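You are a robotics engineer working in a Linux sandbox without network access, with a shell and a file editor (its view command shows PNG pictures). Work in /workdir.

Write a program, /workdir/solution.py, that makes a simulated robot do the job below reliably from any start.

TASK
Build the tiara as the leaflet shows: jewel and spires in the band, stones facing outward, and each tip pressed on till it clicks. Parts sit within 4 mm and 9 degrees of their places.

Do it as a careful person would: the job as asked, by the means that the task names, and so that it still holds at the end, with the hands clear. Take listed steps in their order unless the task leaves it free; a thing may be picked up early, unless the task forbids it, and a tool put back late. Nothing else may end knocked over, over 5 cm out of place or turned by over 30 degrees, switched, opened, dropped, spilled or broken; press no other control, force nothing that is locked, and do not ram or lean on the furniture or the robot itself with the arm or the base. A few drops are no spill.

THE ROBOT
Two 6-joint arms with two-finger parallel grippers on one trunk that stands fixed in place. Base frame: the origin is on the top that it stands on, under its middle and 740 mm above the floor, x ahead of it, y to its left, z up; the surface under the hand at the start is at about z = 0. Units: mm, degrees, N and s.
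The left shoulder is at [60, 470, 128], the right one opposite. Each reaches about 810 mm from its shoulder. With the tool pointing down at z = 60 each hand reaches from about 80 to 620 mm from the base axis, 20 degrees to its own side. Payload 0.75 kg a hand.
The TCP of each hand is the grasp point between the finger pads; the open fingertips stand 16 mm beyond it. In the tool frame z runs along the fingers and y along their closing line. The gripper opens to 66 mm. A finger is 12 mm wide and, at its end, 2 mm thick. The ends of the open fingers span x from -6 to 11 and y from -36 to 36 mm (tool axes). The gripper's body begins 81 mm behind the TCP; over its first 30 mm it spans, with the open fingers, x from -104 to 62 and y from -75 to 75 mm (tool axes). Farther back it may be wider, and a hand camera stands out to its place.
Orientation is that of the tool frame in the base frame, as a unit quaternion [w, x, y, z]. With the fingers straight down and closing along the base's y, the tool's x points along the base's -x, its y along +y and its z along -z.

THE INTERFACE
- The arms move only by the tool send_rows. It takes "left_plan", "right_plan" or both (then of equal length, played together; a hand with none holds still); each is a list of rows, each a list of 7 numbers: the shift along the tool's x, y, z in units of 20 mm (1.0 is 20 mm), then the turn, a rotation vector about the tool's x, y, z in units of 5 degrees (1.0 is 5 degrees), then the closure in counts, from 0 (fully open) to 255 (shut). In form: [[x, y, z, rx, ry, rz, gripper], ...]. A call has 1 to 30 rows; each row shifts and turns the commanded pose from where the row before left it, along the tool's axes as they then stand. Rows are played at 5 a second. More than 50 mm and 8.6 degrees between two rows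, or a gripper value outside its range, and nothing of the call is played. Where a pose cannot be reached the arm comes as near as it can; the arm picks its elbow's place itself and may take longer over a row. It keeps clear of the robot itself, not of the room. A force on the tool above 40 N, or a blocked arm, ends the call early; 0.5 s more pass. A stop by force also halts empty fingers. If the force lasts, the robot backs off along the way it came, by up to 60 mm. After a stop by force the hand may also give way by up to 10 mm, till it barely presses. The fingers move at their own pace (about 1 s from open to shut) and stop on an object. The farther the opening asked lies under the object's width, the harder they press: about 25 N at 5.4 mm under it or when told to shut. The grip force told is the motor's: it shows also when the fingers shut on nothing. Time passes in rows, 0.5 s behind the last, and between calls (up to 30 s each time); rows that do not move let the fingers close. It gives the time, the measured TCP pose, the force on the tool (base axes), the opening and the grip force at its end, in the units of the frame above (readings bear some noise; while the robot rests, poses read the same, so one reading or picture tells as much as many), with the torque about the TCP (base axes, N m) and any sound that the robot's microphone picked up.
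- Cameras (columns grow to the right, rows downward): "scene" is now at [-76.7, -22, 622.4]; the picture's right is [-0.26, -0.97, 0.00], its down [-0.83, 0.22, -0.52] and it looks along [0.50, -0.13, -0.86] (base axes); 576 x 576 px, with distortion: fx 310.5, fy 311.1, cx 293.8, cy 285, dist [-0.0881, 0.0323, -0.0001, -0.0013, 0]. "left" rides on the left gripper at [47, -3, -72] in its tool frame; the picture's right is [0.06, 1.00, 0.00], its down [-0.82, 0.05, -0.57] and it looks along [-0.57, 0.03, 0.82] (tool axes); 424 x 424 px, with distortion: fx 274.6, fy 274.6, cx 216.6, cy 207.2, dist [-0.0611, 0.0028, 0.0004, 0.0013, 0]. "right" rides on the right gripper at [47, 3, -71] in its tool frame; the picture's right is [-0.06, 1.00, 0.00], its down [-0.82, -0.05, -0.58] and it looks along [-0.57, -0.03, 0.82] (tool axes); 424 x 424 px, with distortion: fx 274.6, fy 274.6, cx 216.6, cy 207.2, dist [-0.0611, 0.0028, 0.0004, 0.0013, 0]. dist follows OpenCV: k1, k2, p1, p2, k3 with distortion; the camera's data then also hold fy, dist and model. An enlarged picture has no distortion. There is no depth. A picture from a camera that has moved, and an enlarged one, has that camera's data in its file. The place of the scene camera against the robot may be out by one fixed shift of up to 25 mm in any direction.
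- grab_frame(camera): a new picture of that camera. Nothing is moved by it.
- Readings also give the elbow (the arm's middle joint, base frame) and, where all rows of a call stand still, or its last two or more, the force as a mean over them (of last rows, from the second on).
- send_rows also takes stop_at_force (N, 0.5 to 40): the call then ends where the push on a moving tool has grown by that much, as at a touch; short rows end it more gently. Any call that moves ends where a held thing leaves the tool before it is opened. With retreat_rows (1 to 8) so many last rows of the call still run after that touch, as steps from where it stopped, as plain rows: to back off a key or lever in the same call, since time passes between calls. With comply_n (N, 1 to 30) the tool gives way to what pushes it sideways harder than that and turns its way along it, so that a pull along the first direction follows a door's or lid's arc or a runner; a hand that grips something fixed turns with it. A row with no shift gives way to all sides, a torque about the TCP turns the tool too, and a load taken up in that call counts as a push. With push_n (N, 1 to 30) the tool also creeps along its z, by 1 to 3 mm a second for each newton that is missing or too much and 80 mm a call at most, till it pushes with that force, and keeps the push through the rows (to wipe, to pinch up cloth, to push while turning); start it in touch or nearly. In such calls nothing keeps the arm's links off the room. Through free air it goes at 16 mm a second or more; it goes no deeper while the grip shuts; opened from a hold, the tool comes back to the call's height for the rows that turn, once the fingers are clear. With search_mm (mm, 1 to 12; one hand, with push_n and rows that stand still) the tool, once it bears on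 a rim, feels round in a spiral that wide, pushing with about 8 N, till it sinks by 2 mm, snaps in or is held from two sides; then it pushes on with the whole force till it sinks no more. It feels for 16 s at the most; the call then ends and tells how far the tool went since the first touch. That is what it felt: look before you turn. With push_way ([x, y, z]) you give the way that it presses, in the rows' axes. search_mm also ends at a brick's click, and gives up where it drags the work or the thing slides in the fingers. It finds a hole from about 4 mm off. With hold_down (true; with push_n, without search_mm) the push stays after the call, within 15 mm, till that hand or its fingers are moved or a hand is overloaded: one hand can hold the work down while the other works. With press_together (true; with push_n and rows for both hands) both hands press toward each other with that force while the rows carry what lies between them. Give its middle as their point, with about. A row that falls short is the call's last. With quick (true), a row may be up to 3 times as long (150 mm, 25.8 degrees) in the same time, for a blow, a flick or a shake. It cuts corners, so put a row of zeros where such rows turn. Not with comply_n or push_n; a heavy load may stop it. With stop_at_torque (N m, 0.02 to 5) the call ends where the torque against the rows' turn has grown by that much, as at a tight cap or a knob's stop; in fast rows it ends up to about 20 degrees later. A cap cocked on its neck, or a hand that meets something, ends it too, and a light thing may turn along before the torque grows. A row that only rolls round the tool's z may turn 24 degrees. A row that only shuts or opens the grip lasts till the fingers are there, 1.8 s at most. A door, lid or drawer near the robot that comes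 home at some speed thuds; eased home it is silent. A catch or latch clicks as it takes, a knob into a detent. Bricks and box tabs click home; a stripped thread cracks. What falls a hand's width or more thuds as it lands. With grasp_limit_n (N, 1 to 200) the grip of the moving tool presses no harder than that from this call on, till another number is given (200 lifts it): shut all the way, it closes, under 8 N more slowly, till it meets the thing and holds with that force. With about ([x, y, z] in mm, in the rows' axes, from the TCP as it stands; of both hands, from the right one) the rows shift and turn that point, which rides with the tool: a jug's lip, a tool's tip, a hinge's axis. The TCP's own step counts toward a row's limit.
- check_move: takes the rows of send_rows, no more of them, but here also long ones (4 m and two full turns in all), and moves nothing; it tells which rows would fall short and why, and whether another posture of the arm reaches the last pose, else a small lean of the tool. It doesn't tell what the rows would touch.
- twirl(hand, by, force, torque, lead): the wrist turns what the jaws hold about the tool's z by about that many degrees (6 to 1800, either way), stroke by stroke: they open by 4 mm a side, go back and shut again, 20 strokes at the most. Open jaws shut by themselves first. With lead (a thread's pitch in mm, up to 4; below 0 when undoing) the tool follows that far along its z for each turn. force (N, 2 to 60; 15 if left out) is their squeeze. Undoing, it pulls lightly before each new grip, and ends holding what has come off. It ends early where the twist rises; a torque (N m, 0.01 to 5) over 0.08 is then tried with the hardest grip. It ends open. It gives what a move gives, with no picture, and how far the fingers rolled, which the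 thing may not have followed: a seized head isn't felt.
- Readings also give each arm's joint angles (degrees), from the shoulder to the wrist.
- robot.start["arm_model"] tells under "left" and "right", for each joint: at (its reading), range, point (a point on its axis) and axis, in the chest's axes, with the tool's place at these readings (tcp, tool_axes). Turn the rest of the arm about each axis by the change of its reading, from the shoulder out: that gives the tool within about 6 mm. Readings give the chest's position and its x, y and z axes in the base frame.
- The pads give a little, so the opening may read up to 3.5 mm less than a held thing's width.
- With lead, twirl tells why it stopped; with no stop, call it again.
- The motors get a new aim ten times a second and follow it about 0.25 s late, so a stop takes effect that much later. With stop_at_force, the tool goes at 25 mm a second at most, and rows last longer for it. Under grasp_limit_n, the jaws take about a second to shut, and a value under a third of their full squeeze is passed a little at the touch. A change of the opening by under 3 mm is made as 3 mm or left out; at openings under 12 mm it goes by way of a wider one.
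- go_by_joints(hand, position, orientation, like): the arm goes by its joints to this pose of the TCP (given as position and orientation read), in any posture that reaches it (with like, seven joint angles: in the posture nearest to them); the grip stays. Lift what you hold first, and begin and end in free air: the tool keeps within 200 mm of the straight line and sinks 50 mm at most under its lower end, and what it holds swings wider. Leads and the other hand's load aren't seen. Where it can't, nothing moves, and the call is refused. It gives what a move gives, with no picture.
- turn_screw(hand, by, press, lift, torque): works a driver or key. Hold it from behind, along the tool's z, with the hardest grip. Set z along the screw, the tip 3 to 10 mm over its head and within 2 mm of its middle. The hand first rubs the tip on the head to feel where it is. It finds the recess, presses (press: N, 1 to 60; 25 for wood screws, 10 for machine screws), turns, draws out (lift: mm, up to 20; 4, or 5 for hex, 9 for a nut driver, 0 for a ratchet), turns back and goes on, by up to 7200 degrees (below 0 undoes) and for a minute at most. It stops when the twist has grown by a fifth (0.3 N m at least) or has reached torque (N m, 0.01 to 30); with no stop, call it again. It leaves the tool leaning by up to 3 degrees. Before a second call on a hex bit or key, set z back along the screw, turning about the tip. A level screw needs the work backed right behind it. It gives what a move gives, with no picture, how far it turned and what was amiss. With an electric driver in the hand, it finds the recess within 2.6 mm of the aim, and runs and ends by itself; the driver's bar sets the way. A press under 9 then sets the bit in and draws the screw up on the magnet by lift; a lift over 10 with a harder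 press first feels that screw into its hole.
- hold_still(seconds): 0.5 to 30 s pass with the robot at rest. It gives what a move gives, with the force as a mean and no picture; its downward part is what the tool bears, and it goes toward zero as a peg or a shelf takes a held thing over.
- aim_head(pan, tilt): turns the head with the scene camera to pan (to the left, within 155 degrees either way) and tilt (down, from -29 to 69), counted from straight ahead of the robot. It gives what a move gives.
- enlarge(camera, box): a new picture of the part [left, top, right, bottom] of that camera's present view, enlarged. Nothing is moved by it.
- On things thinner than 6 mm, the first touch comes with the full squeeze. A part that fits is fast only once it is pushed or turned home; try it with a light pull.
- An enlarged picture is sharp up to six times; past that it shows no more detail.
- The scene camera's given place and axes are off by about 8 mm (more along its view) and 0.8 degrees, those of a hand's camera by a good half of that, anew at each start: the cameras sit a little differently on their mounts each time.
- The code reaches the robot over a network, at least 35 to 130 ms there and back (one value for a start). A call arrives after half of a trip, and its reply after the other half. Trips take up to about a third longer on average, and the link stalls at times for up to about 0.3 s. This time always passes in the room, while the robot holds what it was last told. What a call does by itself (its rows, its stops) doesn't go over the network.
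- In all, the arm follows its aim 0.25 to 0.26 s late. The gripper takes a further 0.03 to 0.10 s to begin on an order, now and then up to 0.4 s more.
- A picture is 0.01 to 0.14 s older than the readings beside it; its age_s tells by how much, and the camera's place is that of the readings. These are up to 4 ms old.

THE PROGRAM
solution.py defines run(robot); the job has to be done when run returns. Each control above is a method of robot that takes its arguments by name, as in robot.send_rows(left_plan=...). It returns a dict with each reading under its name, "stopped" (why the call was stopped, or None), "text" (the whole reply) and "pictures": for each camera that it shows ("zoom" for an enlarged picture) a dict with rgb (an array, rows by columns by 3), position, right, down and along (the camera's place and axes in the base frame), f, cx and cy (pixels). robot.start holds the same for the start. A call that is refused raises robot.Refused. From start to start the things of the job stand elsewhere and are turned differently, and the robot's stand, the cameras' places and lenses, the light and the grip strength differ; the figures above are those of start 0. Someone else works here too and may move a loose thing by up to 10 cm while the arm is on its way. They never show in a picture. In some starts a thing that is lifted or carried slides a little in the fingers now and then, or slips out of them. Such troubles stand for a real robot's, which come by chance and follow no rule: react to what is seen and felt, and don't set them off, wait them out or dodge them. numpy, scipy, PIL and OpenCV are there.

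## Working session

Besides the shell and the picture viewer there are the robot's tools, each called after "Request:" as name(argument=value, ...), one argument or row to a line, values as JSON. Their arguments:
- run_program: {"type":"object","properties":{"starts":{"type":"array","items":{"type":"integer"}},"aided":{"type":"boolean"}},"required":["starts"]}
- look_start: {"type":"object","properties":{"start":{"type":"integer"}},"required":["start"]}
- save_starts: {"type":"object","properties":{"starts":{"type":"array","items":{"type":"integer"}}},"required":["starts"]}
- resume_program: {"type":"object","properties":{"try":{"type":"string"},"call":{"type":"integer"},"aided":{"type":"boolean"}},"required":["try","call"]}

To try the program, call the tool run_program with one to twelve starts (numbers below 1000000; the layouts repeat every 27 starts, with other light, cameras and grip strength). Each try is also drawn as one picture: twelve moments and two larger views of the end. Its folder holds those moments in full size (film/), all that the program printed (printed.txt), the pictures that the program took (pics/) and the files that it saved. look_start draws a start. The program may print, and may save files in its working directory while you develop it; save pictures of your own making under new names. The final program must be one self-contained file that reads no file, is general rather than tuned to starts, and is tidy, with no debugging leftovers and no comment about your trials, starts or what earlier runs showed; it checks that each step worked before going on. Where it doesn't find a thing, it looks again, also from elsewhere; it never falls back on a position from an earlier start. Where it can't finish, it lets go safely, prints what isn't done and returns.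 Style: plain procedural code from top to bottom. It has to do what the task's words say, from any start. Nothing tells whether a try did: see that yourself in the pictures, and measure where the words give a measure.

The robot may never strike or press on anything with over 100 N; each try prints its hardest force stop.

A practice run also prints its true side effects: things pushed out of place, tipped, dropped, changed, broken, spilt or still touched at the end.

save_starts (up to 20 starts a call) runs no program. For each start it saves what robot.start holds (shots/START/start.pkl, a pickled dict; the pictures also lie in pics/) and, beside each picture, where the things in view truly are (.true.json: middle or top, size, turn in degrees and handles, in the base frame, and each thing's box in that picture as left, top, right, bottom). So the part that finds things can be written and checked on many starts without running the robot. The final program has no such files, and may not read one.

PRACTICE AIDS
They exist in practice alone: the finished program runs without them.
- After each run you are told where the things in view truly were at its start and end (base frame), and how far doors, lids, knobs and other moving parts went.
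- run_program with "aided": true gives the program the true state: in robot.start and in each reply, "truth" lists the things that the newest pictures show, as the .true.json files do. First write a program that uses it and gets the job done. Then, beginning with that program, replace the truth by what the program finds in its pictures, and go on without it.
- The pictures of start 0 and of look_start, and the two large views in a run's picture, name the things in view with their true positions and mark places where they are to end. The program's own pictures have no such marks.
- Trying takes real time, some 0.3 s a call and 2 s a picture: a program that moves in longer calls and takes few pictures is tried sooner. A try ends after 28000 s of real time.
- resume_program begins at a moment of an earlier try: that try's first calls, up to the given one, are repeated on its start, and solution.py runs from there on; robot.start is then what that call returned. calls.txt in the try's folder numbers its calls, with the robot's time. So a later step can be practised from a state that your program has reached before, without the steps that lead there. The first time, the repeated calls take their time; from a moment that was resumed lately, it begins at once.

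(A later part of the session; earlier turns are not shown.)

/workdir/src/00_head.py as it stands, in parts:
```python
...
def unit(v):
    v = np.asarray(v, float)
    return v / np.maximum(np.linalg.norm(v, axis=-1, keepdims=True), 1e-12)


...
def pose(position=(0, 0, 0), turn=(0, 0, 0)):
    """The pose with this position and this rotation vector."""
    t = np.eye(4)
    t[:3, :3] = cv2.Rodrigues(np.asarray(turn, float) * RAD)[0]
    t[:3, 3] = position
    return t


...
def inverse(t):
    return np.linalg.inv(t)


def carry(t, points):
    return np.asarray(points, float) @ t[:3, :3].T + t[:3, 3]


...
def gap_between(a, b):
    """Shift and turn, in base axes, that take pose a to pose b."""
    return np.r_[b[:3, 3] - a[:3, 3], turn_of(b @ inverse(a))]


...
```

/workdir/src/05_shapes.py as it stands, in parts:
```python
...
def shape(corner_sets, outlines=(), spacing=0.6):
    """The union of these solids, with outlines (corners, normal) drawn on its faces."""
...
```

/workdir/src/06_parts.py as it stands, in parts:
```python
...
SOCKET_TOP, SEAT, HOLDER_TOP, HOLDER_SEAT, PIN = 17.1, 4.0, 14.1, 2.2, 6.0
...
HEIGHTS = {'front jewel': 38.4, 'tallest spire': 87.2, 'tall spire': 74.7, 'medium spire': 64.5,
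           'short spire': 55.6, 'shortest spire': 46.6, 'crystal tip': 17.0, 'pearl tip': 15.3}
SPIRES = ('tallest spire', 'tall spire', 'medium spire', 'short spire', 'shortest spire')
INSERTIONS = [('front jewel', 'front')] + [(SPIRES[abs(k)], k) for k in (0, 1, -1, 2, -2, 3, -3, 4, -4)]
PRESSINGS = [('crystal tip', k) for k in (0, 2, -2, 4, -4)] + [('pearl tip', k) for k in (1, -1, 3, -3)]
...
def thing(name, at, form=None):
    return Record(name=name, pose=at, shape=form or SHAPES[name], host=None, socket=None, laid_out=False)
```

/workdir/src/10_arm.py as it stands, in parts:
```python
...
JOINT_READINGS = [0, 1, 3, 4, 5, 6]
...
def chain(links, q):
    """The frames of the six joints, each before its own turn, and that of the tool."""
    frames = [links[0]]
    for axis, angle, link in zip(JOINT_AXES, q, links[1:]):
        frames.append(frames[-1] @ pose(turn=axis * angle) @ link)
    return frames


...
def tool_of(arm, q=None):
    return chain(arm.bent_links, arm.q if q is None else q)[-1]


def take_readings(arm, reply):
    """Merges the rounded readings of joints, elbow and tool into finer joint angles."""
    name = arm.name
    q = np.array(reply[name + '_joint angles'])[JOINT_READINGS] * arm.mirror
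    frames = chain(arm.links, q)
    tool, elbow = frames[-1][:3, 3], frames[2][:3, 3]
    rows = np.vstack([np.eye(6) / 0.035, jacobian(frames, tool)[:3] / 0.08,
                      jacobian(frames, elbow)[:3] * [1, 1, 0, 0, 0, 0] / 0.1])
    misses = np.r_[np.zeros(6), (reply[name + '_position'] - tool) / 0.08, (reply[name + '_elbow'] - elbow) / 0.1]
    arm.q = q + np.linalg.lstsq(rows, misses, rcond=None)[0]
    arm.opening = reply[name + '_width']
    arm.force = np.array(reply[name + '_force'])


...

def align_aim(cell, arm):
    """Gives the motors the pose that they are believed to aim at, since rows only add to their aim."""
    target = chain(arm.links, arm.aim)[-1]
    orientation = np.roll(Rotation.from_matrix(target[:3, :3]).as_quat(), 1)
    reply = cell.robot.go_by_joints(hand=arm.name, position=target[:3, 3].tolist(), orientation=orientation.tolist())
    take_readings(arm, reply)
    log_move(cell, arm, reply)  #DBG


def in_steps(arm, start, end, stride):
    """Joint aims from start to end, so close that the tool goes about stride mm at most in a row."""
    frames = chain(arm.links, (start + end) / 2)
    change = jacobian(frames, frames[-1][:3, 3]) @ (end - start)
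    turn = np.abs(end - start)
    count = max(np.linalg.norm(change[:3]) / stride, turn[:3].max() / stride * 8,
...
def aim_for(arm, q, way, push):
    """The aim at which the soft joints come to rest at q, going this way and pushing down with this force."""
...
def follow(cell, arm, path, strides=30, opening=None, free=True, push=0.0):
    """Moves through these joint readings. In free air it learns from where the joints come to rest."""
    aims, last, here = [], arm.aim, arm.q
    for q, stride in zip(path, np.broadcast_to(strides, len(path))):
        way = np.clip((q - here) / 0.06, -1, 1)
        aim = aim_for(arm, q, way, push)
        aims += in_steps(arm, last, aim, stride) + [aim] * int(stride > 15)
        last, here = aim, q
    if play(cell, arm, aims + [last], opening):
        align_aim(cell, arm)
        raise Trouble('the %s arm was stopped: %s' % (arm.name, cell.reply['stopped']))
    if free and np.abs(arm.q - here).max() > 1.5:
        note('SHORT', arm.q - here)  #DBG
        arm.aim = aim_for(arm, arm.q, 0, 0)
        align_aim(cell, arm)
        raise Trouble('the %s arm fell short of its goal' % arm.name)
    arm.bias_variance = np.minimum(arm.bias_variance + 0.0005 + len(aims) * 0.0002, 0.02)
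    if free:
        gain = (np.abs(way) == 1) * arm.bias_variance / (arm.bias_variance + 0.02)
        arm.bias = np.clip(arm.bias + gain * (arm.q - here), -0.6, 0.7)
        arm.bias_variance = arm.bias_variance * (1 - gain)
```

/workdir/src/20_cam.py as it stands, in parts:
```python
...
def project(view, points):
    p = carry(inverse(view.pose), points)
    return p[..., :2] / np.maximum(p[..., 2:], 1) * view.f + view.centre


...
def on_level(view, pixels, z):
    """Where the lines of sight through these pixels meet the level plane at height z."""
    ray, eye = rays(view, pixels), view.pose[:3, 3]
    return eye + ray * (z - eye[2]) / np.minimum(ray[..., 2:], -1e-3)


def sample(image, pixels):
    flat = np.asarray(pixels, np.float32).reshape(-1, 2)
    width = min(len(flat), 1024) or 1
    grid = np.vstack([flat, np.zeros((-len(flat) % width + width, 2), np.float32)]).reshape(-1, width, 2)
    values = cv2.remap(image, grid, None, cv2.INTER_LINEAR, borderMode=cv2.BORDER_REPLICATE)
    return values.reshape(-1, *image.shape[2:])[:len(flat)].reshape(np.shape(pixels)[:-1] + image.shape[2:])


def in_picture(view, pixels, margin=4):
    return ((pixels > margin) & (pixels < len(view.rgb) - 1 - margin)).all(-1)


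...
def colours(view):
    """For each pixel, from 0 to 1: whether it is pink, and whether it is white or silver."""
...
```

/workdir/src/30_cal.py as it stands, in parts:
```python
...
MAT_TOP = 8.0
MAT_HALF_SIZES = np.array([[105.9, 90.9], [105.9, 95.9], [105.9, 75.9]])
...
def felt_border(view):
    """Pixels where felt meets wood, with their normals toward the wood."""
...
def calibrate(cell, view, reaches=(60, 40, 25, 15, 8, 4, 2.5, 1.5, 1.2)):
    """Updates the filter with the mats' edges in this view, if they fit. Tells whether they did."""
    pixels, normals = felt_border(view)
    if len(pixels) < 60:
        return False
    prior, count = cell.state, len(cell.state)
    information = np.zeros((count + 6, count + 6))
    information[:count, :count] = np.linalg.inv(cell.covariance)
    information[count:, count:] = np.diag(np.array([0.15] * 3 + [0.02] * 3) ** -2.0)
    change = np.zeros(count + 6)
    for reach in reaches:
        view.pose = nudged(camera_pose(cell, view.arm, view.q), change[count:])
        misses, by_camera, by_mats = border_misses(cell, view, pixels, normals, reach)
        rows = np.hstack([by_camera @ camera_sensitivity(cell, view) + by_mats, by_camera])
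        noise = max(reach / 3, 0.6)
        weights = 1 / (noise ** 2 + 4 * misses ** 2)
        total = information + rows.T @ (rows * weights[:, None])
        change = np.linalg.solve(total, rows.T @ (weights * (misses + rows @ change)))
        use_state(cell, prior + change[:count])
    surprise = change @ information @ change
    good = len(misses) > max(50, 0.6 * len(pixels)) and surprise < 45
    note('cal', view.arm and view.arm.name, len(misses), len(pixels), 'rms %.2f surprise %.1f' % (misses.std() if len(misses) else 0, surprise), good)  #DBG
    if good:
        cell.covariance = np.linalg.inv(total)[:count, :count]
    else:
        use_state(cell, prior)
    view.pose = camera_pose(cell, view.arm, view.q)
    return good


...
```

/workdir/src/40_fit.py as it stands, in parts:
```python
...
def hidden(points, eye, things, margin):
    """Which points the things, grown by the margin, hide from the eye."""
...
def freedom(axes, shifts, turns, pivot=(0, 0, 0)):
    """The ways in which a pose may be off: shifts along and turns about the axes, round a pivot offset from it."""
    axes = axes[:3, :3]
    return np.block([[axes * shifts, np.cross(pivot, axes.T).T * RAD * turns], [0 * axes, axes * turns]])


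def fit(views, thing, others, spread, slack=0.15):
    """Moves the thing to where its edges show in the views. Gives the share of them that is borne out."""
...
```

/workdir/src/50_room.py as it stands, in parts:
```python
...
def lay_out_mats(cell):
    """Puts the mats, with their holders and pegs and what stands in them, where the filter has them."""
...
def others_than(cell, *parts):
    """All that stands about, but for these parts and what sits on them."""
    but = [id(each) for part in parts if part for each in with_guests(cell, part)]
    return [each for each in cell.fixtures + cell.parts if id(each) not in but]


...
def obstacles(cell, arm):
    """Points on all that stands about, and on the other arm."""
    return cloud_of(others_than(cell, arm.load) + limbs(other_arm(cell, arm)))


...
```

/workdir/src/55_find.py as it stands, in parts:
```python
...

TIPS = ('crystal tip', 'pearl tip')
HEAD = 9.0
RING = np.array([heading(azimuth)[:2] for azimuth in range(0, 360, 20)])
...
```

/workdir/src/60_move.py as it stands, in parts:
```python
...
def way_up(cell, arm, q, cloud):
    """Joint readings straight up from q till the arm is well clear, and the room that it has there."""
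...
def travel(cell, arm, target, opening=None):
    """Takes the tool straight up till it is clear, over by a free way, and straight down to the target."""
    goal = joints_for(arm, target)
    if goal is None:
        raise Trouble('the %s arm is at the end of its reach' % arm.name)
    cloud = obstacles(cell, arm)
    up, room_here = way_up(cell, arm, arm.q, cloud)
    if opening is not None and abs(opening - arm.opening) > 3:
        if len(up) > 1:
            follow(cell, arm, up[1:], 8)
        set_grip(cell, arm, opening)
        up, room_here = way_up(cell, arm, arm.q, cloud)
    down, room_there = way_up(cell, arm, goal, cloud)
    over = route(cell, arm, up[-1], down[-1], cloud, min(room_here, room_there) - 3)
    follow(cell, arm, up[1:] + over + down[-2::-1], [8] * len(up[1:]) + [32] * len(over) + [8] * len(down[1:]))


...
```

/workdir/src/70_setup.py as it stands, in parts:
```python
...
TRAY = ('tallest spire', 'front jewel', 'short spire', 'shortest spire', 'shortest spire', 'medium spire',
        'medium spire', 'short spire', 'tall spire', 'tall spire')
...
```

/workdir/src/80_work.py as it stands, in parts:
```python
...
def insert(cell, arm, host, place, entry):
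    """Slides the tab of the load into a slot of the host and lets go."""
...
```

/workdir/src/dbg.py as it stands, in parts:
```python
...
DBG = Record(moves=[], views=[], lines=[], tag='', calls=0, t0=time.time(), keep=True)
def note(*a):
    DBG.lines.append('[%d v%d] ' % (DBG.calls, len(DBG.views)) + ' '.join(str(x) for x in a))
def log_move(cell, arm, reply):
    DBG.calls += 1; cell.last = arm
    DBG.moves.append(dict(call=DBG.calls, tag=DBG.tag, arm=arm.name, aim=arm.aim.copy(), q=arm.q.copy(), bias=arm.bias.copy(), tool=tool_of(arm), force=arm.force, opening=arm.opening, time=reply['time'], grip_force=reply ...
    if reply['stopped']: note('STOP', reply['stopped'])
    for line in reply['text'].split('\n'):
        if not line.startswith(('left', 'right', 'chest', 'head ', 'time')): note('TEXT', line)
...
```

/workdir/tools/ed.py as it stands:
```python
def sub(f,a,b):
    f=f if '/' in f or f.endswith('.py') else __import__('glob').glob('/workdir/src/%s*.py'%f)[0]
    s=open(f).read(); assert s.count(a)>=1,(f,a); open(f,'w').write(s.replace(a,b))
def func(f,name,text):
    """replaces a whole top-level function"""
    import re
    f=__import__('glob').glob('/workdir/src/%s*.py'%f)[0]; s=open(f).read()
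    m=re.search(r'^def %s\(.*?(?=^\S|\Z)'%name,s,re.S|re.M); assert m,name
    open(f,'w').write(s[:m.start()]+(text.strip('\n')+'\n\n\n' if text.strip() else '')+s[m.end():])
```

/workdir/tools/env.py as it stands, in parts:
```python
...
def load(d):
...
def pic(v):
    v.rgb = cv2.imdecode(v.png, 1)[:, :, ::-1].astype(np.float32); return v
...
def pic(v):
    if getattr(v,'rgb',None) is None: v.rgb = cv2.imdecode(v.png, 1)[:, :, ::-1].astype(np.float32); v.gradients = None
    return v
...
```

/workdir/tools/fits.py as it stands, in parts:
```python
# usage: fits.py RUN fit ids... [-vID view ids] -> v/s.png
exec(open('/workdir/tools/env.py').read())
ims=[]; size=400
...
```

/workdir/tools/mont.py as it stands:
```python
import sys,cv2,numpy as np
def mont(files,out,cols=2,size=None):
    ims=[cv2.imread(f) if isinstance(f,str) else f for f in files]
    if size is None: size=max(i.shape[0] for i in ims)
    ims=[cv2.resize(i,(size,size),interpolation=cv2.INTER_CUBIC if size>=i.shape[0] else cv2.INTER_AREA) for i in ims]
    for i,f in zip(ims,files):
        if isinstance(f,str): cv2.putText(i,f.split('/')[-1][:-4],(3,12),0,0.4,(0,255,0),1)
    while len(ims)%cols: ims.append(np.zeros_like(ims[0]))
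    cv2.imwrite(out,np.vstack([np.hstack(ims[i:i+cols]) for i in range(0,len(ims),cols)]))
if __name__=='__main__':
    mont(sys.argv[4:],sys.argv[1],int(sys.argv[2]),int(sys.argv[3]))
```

View /workdir/v/s.png

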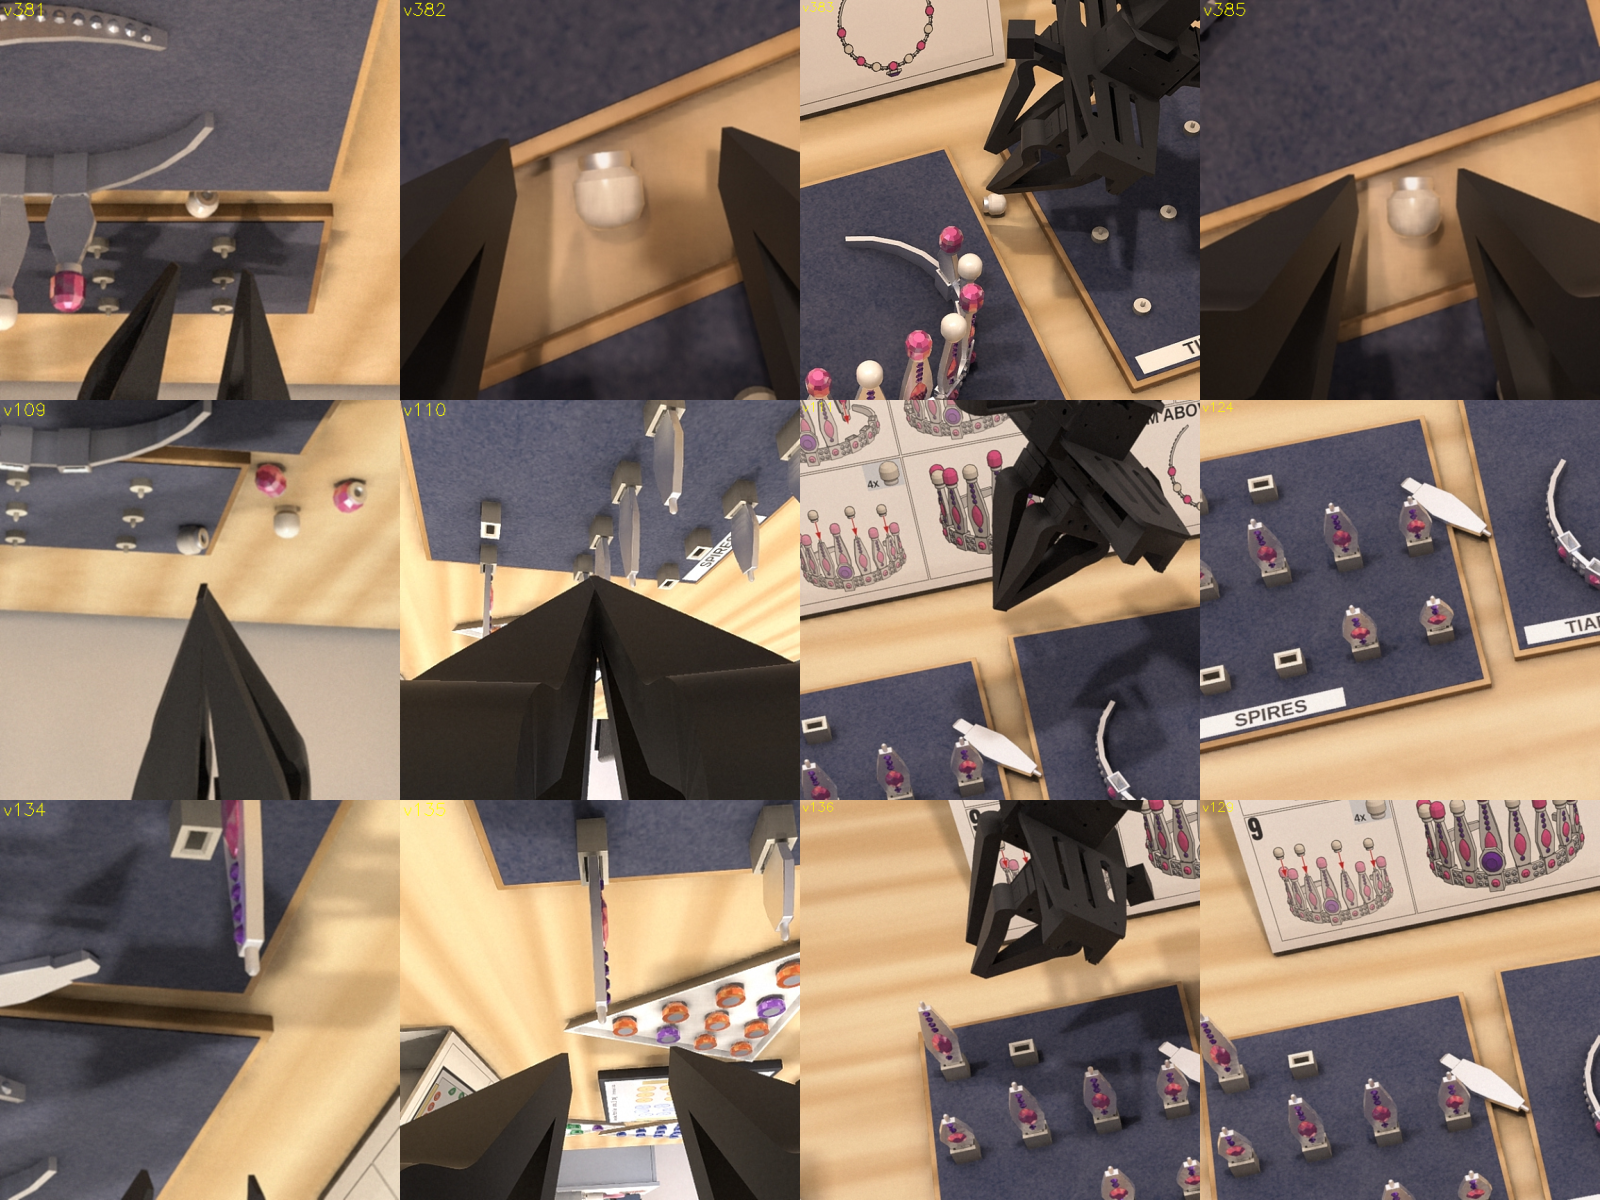

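```bash
cd /workdir && export OMP_NUM_THREADS=1; cat > t16.py <<'E'
exec(open('/workdir/tools/env.py').read())
import matplotlib; matplotlib.use('Agg'); import matplotlib.pyplot as plt
fig,ax=plt.subplots(4,2,figsize=(15,9))
for r,s in enumerate((36,32,31,38)):
    cell,V,M=load('runs/019_start%d'%s)
    for c,arm in enumerate(cell.arms[::-1]):
        ms=[m for m in M if m['arm']==arm.name]; arm.bias=np.full(6,.06)
        G=np.array([gap_between(chain(arm.links,m['aim'])[-1],chain(arm.links,aim_for(arm,m['q'],0,0))[-1]) for m in ms])
        k=np.ones(9)/9
        for j,n in enumerate('xyz'): ax[r,c].plot([m['call'] for m in ms],np.convolve(G[:,j],k,'same')/4,':',label=n+'/4')
        for j,n in enumerate('xyz'): ax[r,c].plot([m['call'] for m in ms],np.convolve(G[:,3+j],k,'same'),label='r'+n)
        ax[r,c].set_ylim(-2,2); ax[r,c].grid(); ax[r,c].set_title('%d %s'%(s,arm.name))
ax[0,0].legend(ncol=6); plt.tight_layout(); plt.savefig('v/s.png',dpi=90)
E
python t16.py
```

```text
Traceback (most recent call last):
  File "/workdir/t16.py", line 2, in <module>
    import matplotlib; matplotlib.use('Agg'); import matplotlib.pyplot as plt
    ^^^^^^^^^^^^^^^^^
ModuleNotFoundError: No module named 'matplotlib'
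```

```bash
cd /workdir && export OMP_NUM_THREADS=1; cat > t16.py <<'E'
exec(open('/workdir/tools/env.py').read())
np.set_printoptions(precision=1)
for r,s in enumerate((36,32,31,38)):
    cell,V,M=load('runs/019_start%d'%s)
    for c,arm in enumerate(cell.arms[::-1][:1+(s==32)]):
        ms=[m for m in M if m['arm']==arm.name]; arm.bias=np.full(6,.06)
        G=np.array([gap_between(chain(arm.links,m['aim'])[-1],chain(arm.links,aim_for(arm,m['q'],0,0))[-1]) for m in ms])
        print(s,arm.name)
        for part in np.array_split(np.arange(len(ms)),9):
            b=np.median([ms[i]['bias'] for i in part],0)
            print('  ',ms[part[0]]['call'],np.median(G[part],0),'bias',(b*100).round().astype(int))
E
python t16.py
```

```text
36 right
   3 [ 1.6  0.7  3.6  0.3 -0.3  0. ] bias [-2 10  6 -4  4 -2]
   158 [ 0.9 -0.3  4.8  0.2 -0.4 -0. ] bias [ -8  -9  13 -10   1  -5]
   339 [ 1.5 -0.   1.5  0.4 -0.3  0.1] bias [ -8  -5  27  -6 -24 -10]
   442 [ 1.3 -0.7  0.3  0.2 -0.3  0.1] bias [-18   7  31   1 -21 -34]
   536 [ 1.7 -1.1  2.1  0.3 -0.4 -0.1] bias [-26  11  22   9 -13 -59]
   652 [ 0.5 -0.4 -0.1  0.4 -0.5  0. ] bias [-18   3  54  26 -40 -53]
   746 [-0.1 -0.6 -2.   0.4 -0.4  0.1] bias [  7  -3  68   5 -60 -17]
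   843 [-0.6  1.3 -2.8  0.5 -0.2  0.3] bias [ 21   0  69 -10 -60  39]
   943 [ 0.3  1.1  0.7  0.5 -0.2  0.2] bias [  5  15  42  19 -43 -28]
32 right
   3 [ 1.2  0.7  2.9  0.2 -0.2  0.1] bias [  4  16   7  -1 -12  -1]
   430 [ 1.1  0.9  1.9  0.2 -0.2 -0.1] bias [ -1  30   9   5 -16   7]
   623 [ 2.1  0.7  0.3  0.2  0.  -0.1] bias [ -1  26  16  14 -20   3]
   784 [-0.1  1.1  2.   0.3 -0.1 -0. ] bias [  5  17   7  20 -16  12]
   856 [-0.7 -0.3 -0.6  0.1  0.  -0.4] bias [  9  14  44  23 -45   9]
   928 [-0.6  0.6 -0.1  0.2 -0.2 -0.3] bias [ 12  15  63  24 -57  -9]
   1003 [-0.4  3.  -0.2  0.2 -0.  -0.3] bias [ 33  48  14  33 -44  35]
   1084 [-0.3  0.9  0.7  0.1 -0.  -0.4] bias [ 13  27  50  22 -27  39]
   1187 [-0.8  3.   1.   0.2  0.1 -0.4] bias [ 23  28  15  42 -35  23]
32 left
   1 [ 0.5 -0.5  3.5 -0.3 -0.1 -0.1] bias [ 4  1  9  6  6 13]
   146 [ 0.9 -0.2  4.7 -0.6 -0.1 -0.1] bias [ 16   2  27 -16  -8  43]
   200 [ 0.   0.9 -1.   0.1  0.1 -0.1] bias [ 13  -7  34 -12 -11  32]
   254 [ 0.1  0.3  4.1 -0.2  0.1 -0.1] bias [  9 -22  50 -18  -8  30]
   305 [ 0.9 -0.1  3.2 -0.5  0.1  0. ] bias [ 20 -18  37 -17   7  21]
   378 [ 0.4 -0.4  4.6 -0.5  0.1  0.1] bias [ 32  11  -9 -31  33  39]
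   462 [-1.4 -0.5  5.1 -0.3  0.1  0.1] bias [  2  -7  -7 -12  35  -5]
   554 [ 0.5 -0.6  5.6 -0.4  0.1  0.1] bias [ 10   3  12 -15  21  -8]
   656 [-1.1 -0.1  3.4 -0.2  0.1  0.1] bias [ 14 -11  11 -23  29   8]
31 right
   3 [ 0.4  0.9  0.9 -0.  -0.1  0. ] bias [ 7 13  6  1 -5  1]
   213 [ 1.2  2.6  4.1  0.3 -0.2  0.1] bias [ 16  36 -38   0  21   9]
   374 [ 0.4  1.6  1.7  0.2 -0.1  0.1] bias [ 19  29 -24  -3  10   9]
   550 [ 0.5  1.9  2.9  0.1 -0.1  0. ] bias [ 23  33 -33   3  13  26]
   613 [ 0.6  2.1  3.3  0.1 -0.2  0.1] bias [ 21  26 -28  -3  13  21]
   673 [ 1.7  1.8  2.   0.1 -0.2  0. ] bias [ 35  34 -45   7  21  26]
   733 [ 1.1  2.2  1.6 -0.1 -0.4 -0. ] bias [ 31  32 -27 -12 -10  38]
   799 [ 2.5  1.5  1.5 -0.  -0.2  0.2] bias [ 14  28 -15 -16   4  15]
   862 [ 1.7  0.4  3.1  0.1 -0.3  0.3] bias [ 12  42 -41 -12  17  -4]
38 right
   3 [ 1.4  1.4  1.6  0.1 -0.2  0.1] bias [ 2 16 -2 -2  2  6]
   142 [ 1.1 -0.2  3.6  0.1 -0.2  0.1] bias [-10  19  -6  -3  22  -9]
   271 [ 0.7 -1.1  2.2  0.2 -0.1  0.1] bias [-14   3  14   1   4 -20]
   361 [ 0.1 -1.4 -0.   0.2 -0.2  0.1] bias [ -6  -5  55   4 -31 -31]
   454 [ 0.1 -1.1 -1.4  0.1  0.1 -0.1] bias [-20  31  53   8 -37 -52]
   538 [-0.3 -0.6 -0.4  0.1  0.  -0.1] bias [-12  42  30   9 -14 -25]
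   616 [-0.8 -0.4  1.3  0.2  0.1  0.1] bias [ -4  23  33  29  -7 -41]
   697 [ 0.1 -0.8 -0.1  0.2  0.  -0. ] bias [-26   9  42  26 -18 -31]
   784 [-1.7 -1.  -1.6 -0.   0.1  0. ] bias [-18  17  57  17 -30 -33]
```

```bash
cd /workdir && export OMP_NUM_THREADS=1; cp -r src src_019
python - <<'E'
import sys; sys.path.insert(0,'tools')
from ed import *
sub('30','''    pixels, normals = felt_border(view)
    if len(pixels) < 60:''','''    pixels, normals = felt_border(view)
    spots = on_level(view, pixels, MAT_TOP)
    near = np.any([(np.abs(carry(inverse(mat), spots)[:, :2]) < half + 60).all(1)
                   for mat, half in zip(cell.mats, MAT_HALF_SIZES)], axis=0)
    pixels, normals = pixels[near], normals[near]
    if len(pixels) < 60:''')
sub('30',"len(misses) > max(50, 0.6 * len(pixels))","len(misses) > max(50, 0.55 * len(pixels))")
func('10','align_aim','''
def align_aim(cell, arm):
    """Gives the motors the pose that they are believed to aim at, since rows only add to their aim."""
    target = chain(arm.links, arm.aim)[-1]
    orientation = np.roll(Rotation.from_matrix(target[:3, :3]).as_quat(), 1)
    try:
        reply = cell.robot.go_by_joints(hand=arm.name, position=target[:3, 3].tolist(),
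                                        orientation=orientation.tolist(), like=arm.readings)
    except cell.robot.Refused as refusal:
        note('REFUSED', refusal)  #DBG
        return
    take_readings(arm, reply)
    log_move(cell, arm, reply)  #DBG
''')
sub('10',"    q = np.array(reply[name + '_joint angles'])[JOINT_READINGS] * arm.mirror\n","    arm.readings = list(reply[name + '_joint angles'])\n    q = np.array(arm.readings)[JOINT_READINGS] * arm.mirror\n")
sub('10',"    if free and np.abs(arm.q - here).max() > 1.5:\n","    if free and (np.abs(gap_between(tool_of(arm), tool_of(arm, here))).reshape(2, 3).max(1) > (12, 3)).any():\n")
sub('60',"    cloud = obstacles(cell, arm)\n    up, room_here = way_up(cell, arm, arm.q, cloud)\n    if opening","    align_aim(cell, arm)\n    cloud = obstacles(cell, arm)\n    up, room_here = way_up(cell, arm, arm.q, cloud)\n    if opening")
sub('06',"INSERTIONS = [","FLATS = ('front jewel', *SPIRES)\nTIPS = ('crystal tip', 'pearl tip')\nINSERTIONS = [")
sub('55',"TIPS = ('crystal tip', 'pearl tip')\n","")
sub('06',"host=None, socket=None, laid_out=False)","host=None, socket=None,\n                  missing=False, laid_out=False)")
E
cat > t17.py <<'E'
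exec(open('/workdir/tools/env.py').read())
DBG.keep=False
def turn_to_stones(cell, views, part):
    vote = 0
    for view in views:
        eye = view.pose[:3, 3]
        facing_us = unit(eye - carry(part.pose, part.shape.middle)) @ part.pose[:3, 0]
        points = carry(part.pose, np.linspace(18, HEIGHTS[part.name] - 10, 16)[:, None] * Z + 3 * np.sign(facing_us) * X)
        pixels = project(view, points)
        seen = in_picture(view, pixels) & ~hidden(points, eye, others_than(cell, part) + view.limbs, 1)
        if abs(facing_us) > 0.3:
            vote += facing_us * (sample(colours(view)[..., 0], pixels) - 0.3) @ seen
    return vote
for d in ['017_start0','017_start13','017_start17']+['019_start%d'%s for s in (31,32,36,38,41)]:
    cell,V,M=load('runs/'+d)
    st=[v for v in V if v.tag=='stock' and v.arm is None][3:18]
    # the tray as it lay at the start
    cell.parts=[]; sv=[v for v in V if v.tag=='stock' and v.arm is None][0]; pic(sv); P=sv.pose
    cell.scene_pose=P; keep=camera_pose; cell.covariance=np.diag(np.r_[[5,5,2]*3,[1e-3]*102]**2)
    camera_pose=lambda c,a,q=None:P
    calibrate(cell,sv); camera_pose=keep; lay_out_mats(cell); out=[]
    for h,true in zip(cell.fixtures,TRAY):
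        at=h.pose@pose(Z*HOLDER_SEAT); c=carry(at,Z*40)
        v=pic(min(st,key=lambda v:np.abs(project(v,c)-288).max())); R={}
        for name in FLATS:
            t=thing(name,at); s=fit([v],t,cell.fixtures,freedom(at,(1,1,.2),(1.5,1.5,1.5),at[:3,2]*7),.25); R[name]=(s,t.support,t)
        o=max((n for n in R if n!=true),key=lambda n:R[n][0])
        out.append('%.2f/%.2f v%d'%(R[true][0],R[o][0],turn_to_stones(cell,[v],R[true][2])))
    print(d[4:],' '.join(out))
E
python t17.py
```

```text
start0 0.60/0.43 v5 0.52/0.19 v4 0.58/0.51 v5 0.59/0.39 v5 0.56/0.33 v5 0.50/0.28 v6 0.59/0.36 v5 0.60/0.33 v6 0.60/0.46 v5 0.59/0.42 v5
start13 0.63/0.52 v5 0.56/0.26 v3 0.58/0.50 v4 0.59/0.31 v4 0.59/0.34 v4 0.62/0.43 v5 0.58/0.40 v5 0.59/0.36 v5 0.57/0.44 v5 0.55/0.46 v5
start17 0.68/0.43 v5 0.52/0.23 v3 0.50/0.34 v5 0.55/0.26 v5 0.53/0.30 v5 0.52/0.36 v5 0.57/0.43 v5 0.61/0.37 v5 0.51/0.43 v4 0.52/0.46 v5
start31 0.55/0.42 v2 0.50/0.18 v1 0.56/0.49 v3 0.59/0.49 v3 0.51/0.27 v4 0.45/0.44 v2 0.51/0.49 v3 0.60/0.54 v4 0.46/0.38 v3 0.46/0.35 v3
start32 0.65/0.48 v4 0.56/0.18 v3 0.56/0.50 v3 0.55/0.35 v3 0.55/0.32 v4 0.56/0.52 v4 0.61/0.52 v4 0.60/0.54 v4 0.50/0.33 v4 0.55/0.50 v5
start36 0.57/0.46 v4 0.58/0.23 v3 0.55/0.52 v4 0.58/0.25 v4 0.59/0.42 v4 0.52/0.34 v5 0.54/0.37 v4 0.59/0.48 v5 0.52/0.41 v5 0.54/0.42 v5
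start38 0.70/0.46 v4 0.60/0.24 v2 0.51/0.32 v3 0.59/0.43 v4 0.59/0.31 v4 0.50/0.37 v4 0.54/0.48 v4 0.55/0.35 v4 0.51/0.44 v4 0.43/0.39 v4
start41 0.61/0.52 v5 0.52/0.23 v2 0.51/0.33 v5 0.55/0.29 v4 0.54/0.32 v5 0.52/0.34 v5 0.51/0.36 v5 0.57/0.34 v5 0.53/0.39 v4 0.53/0.43 v5
```

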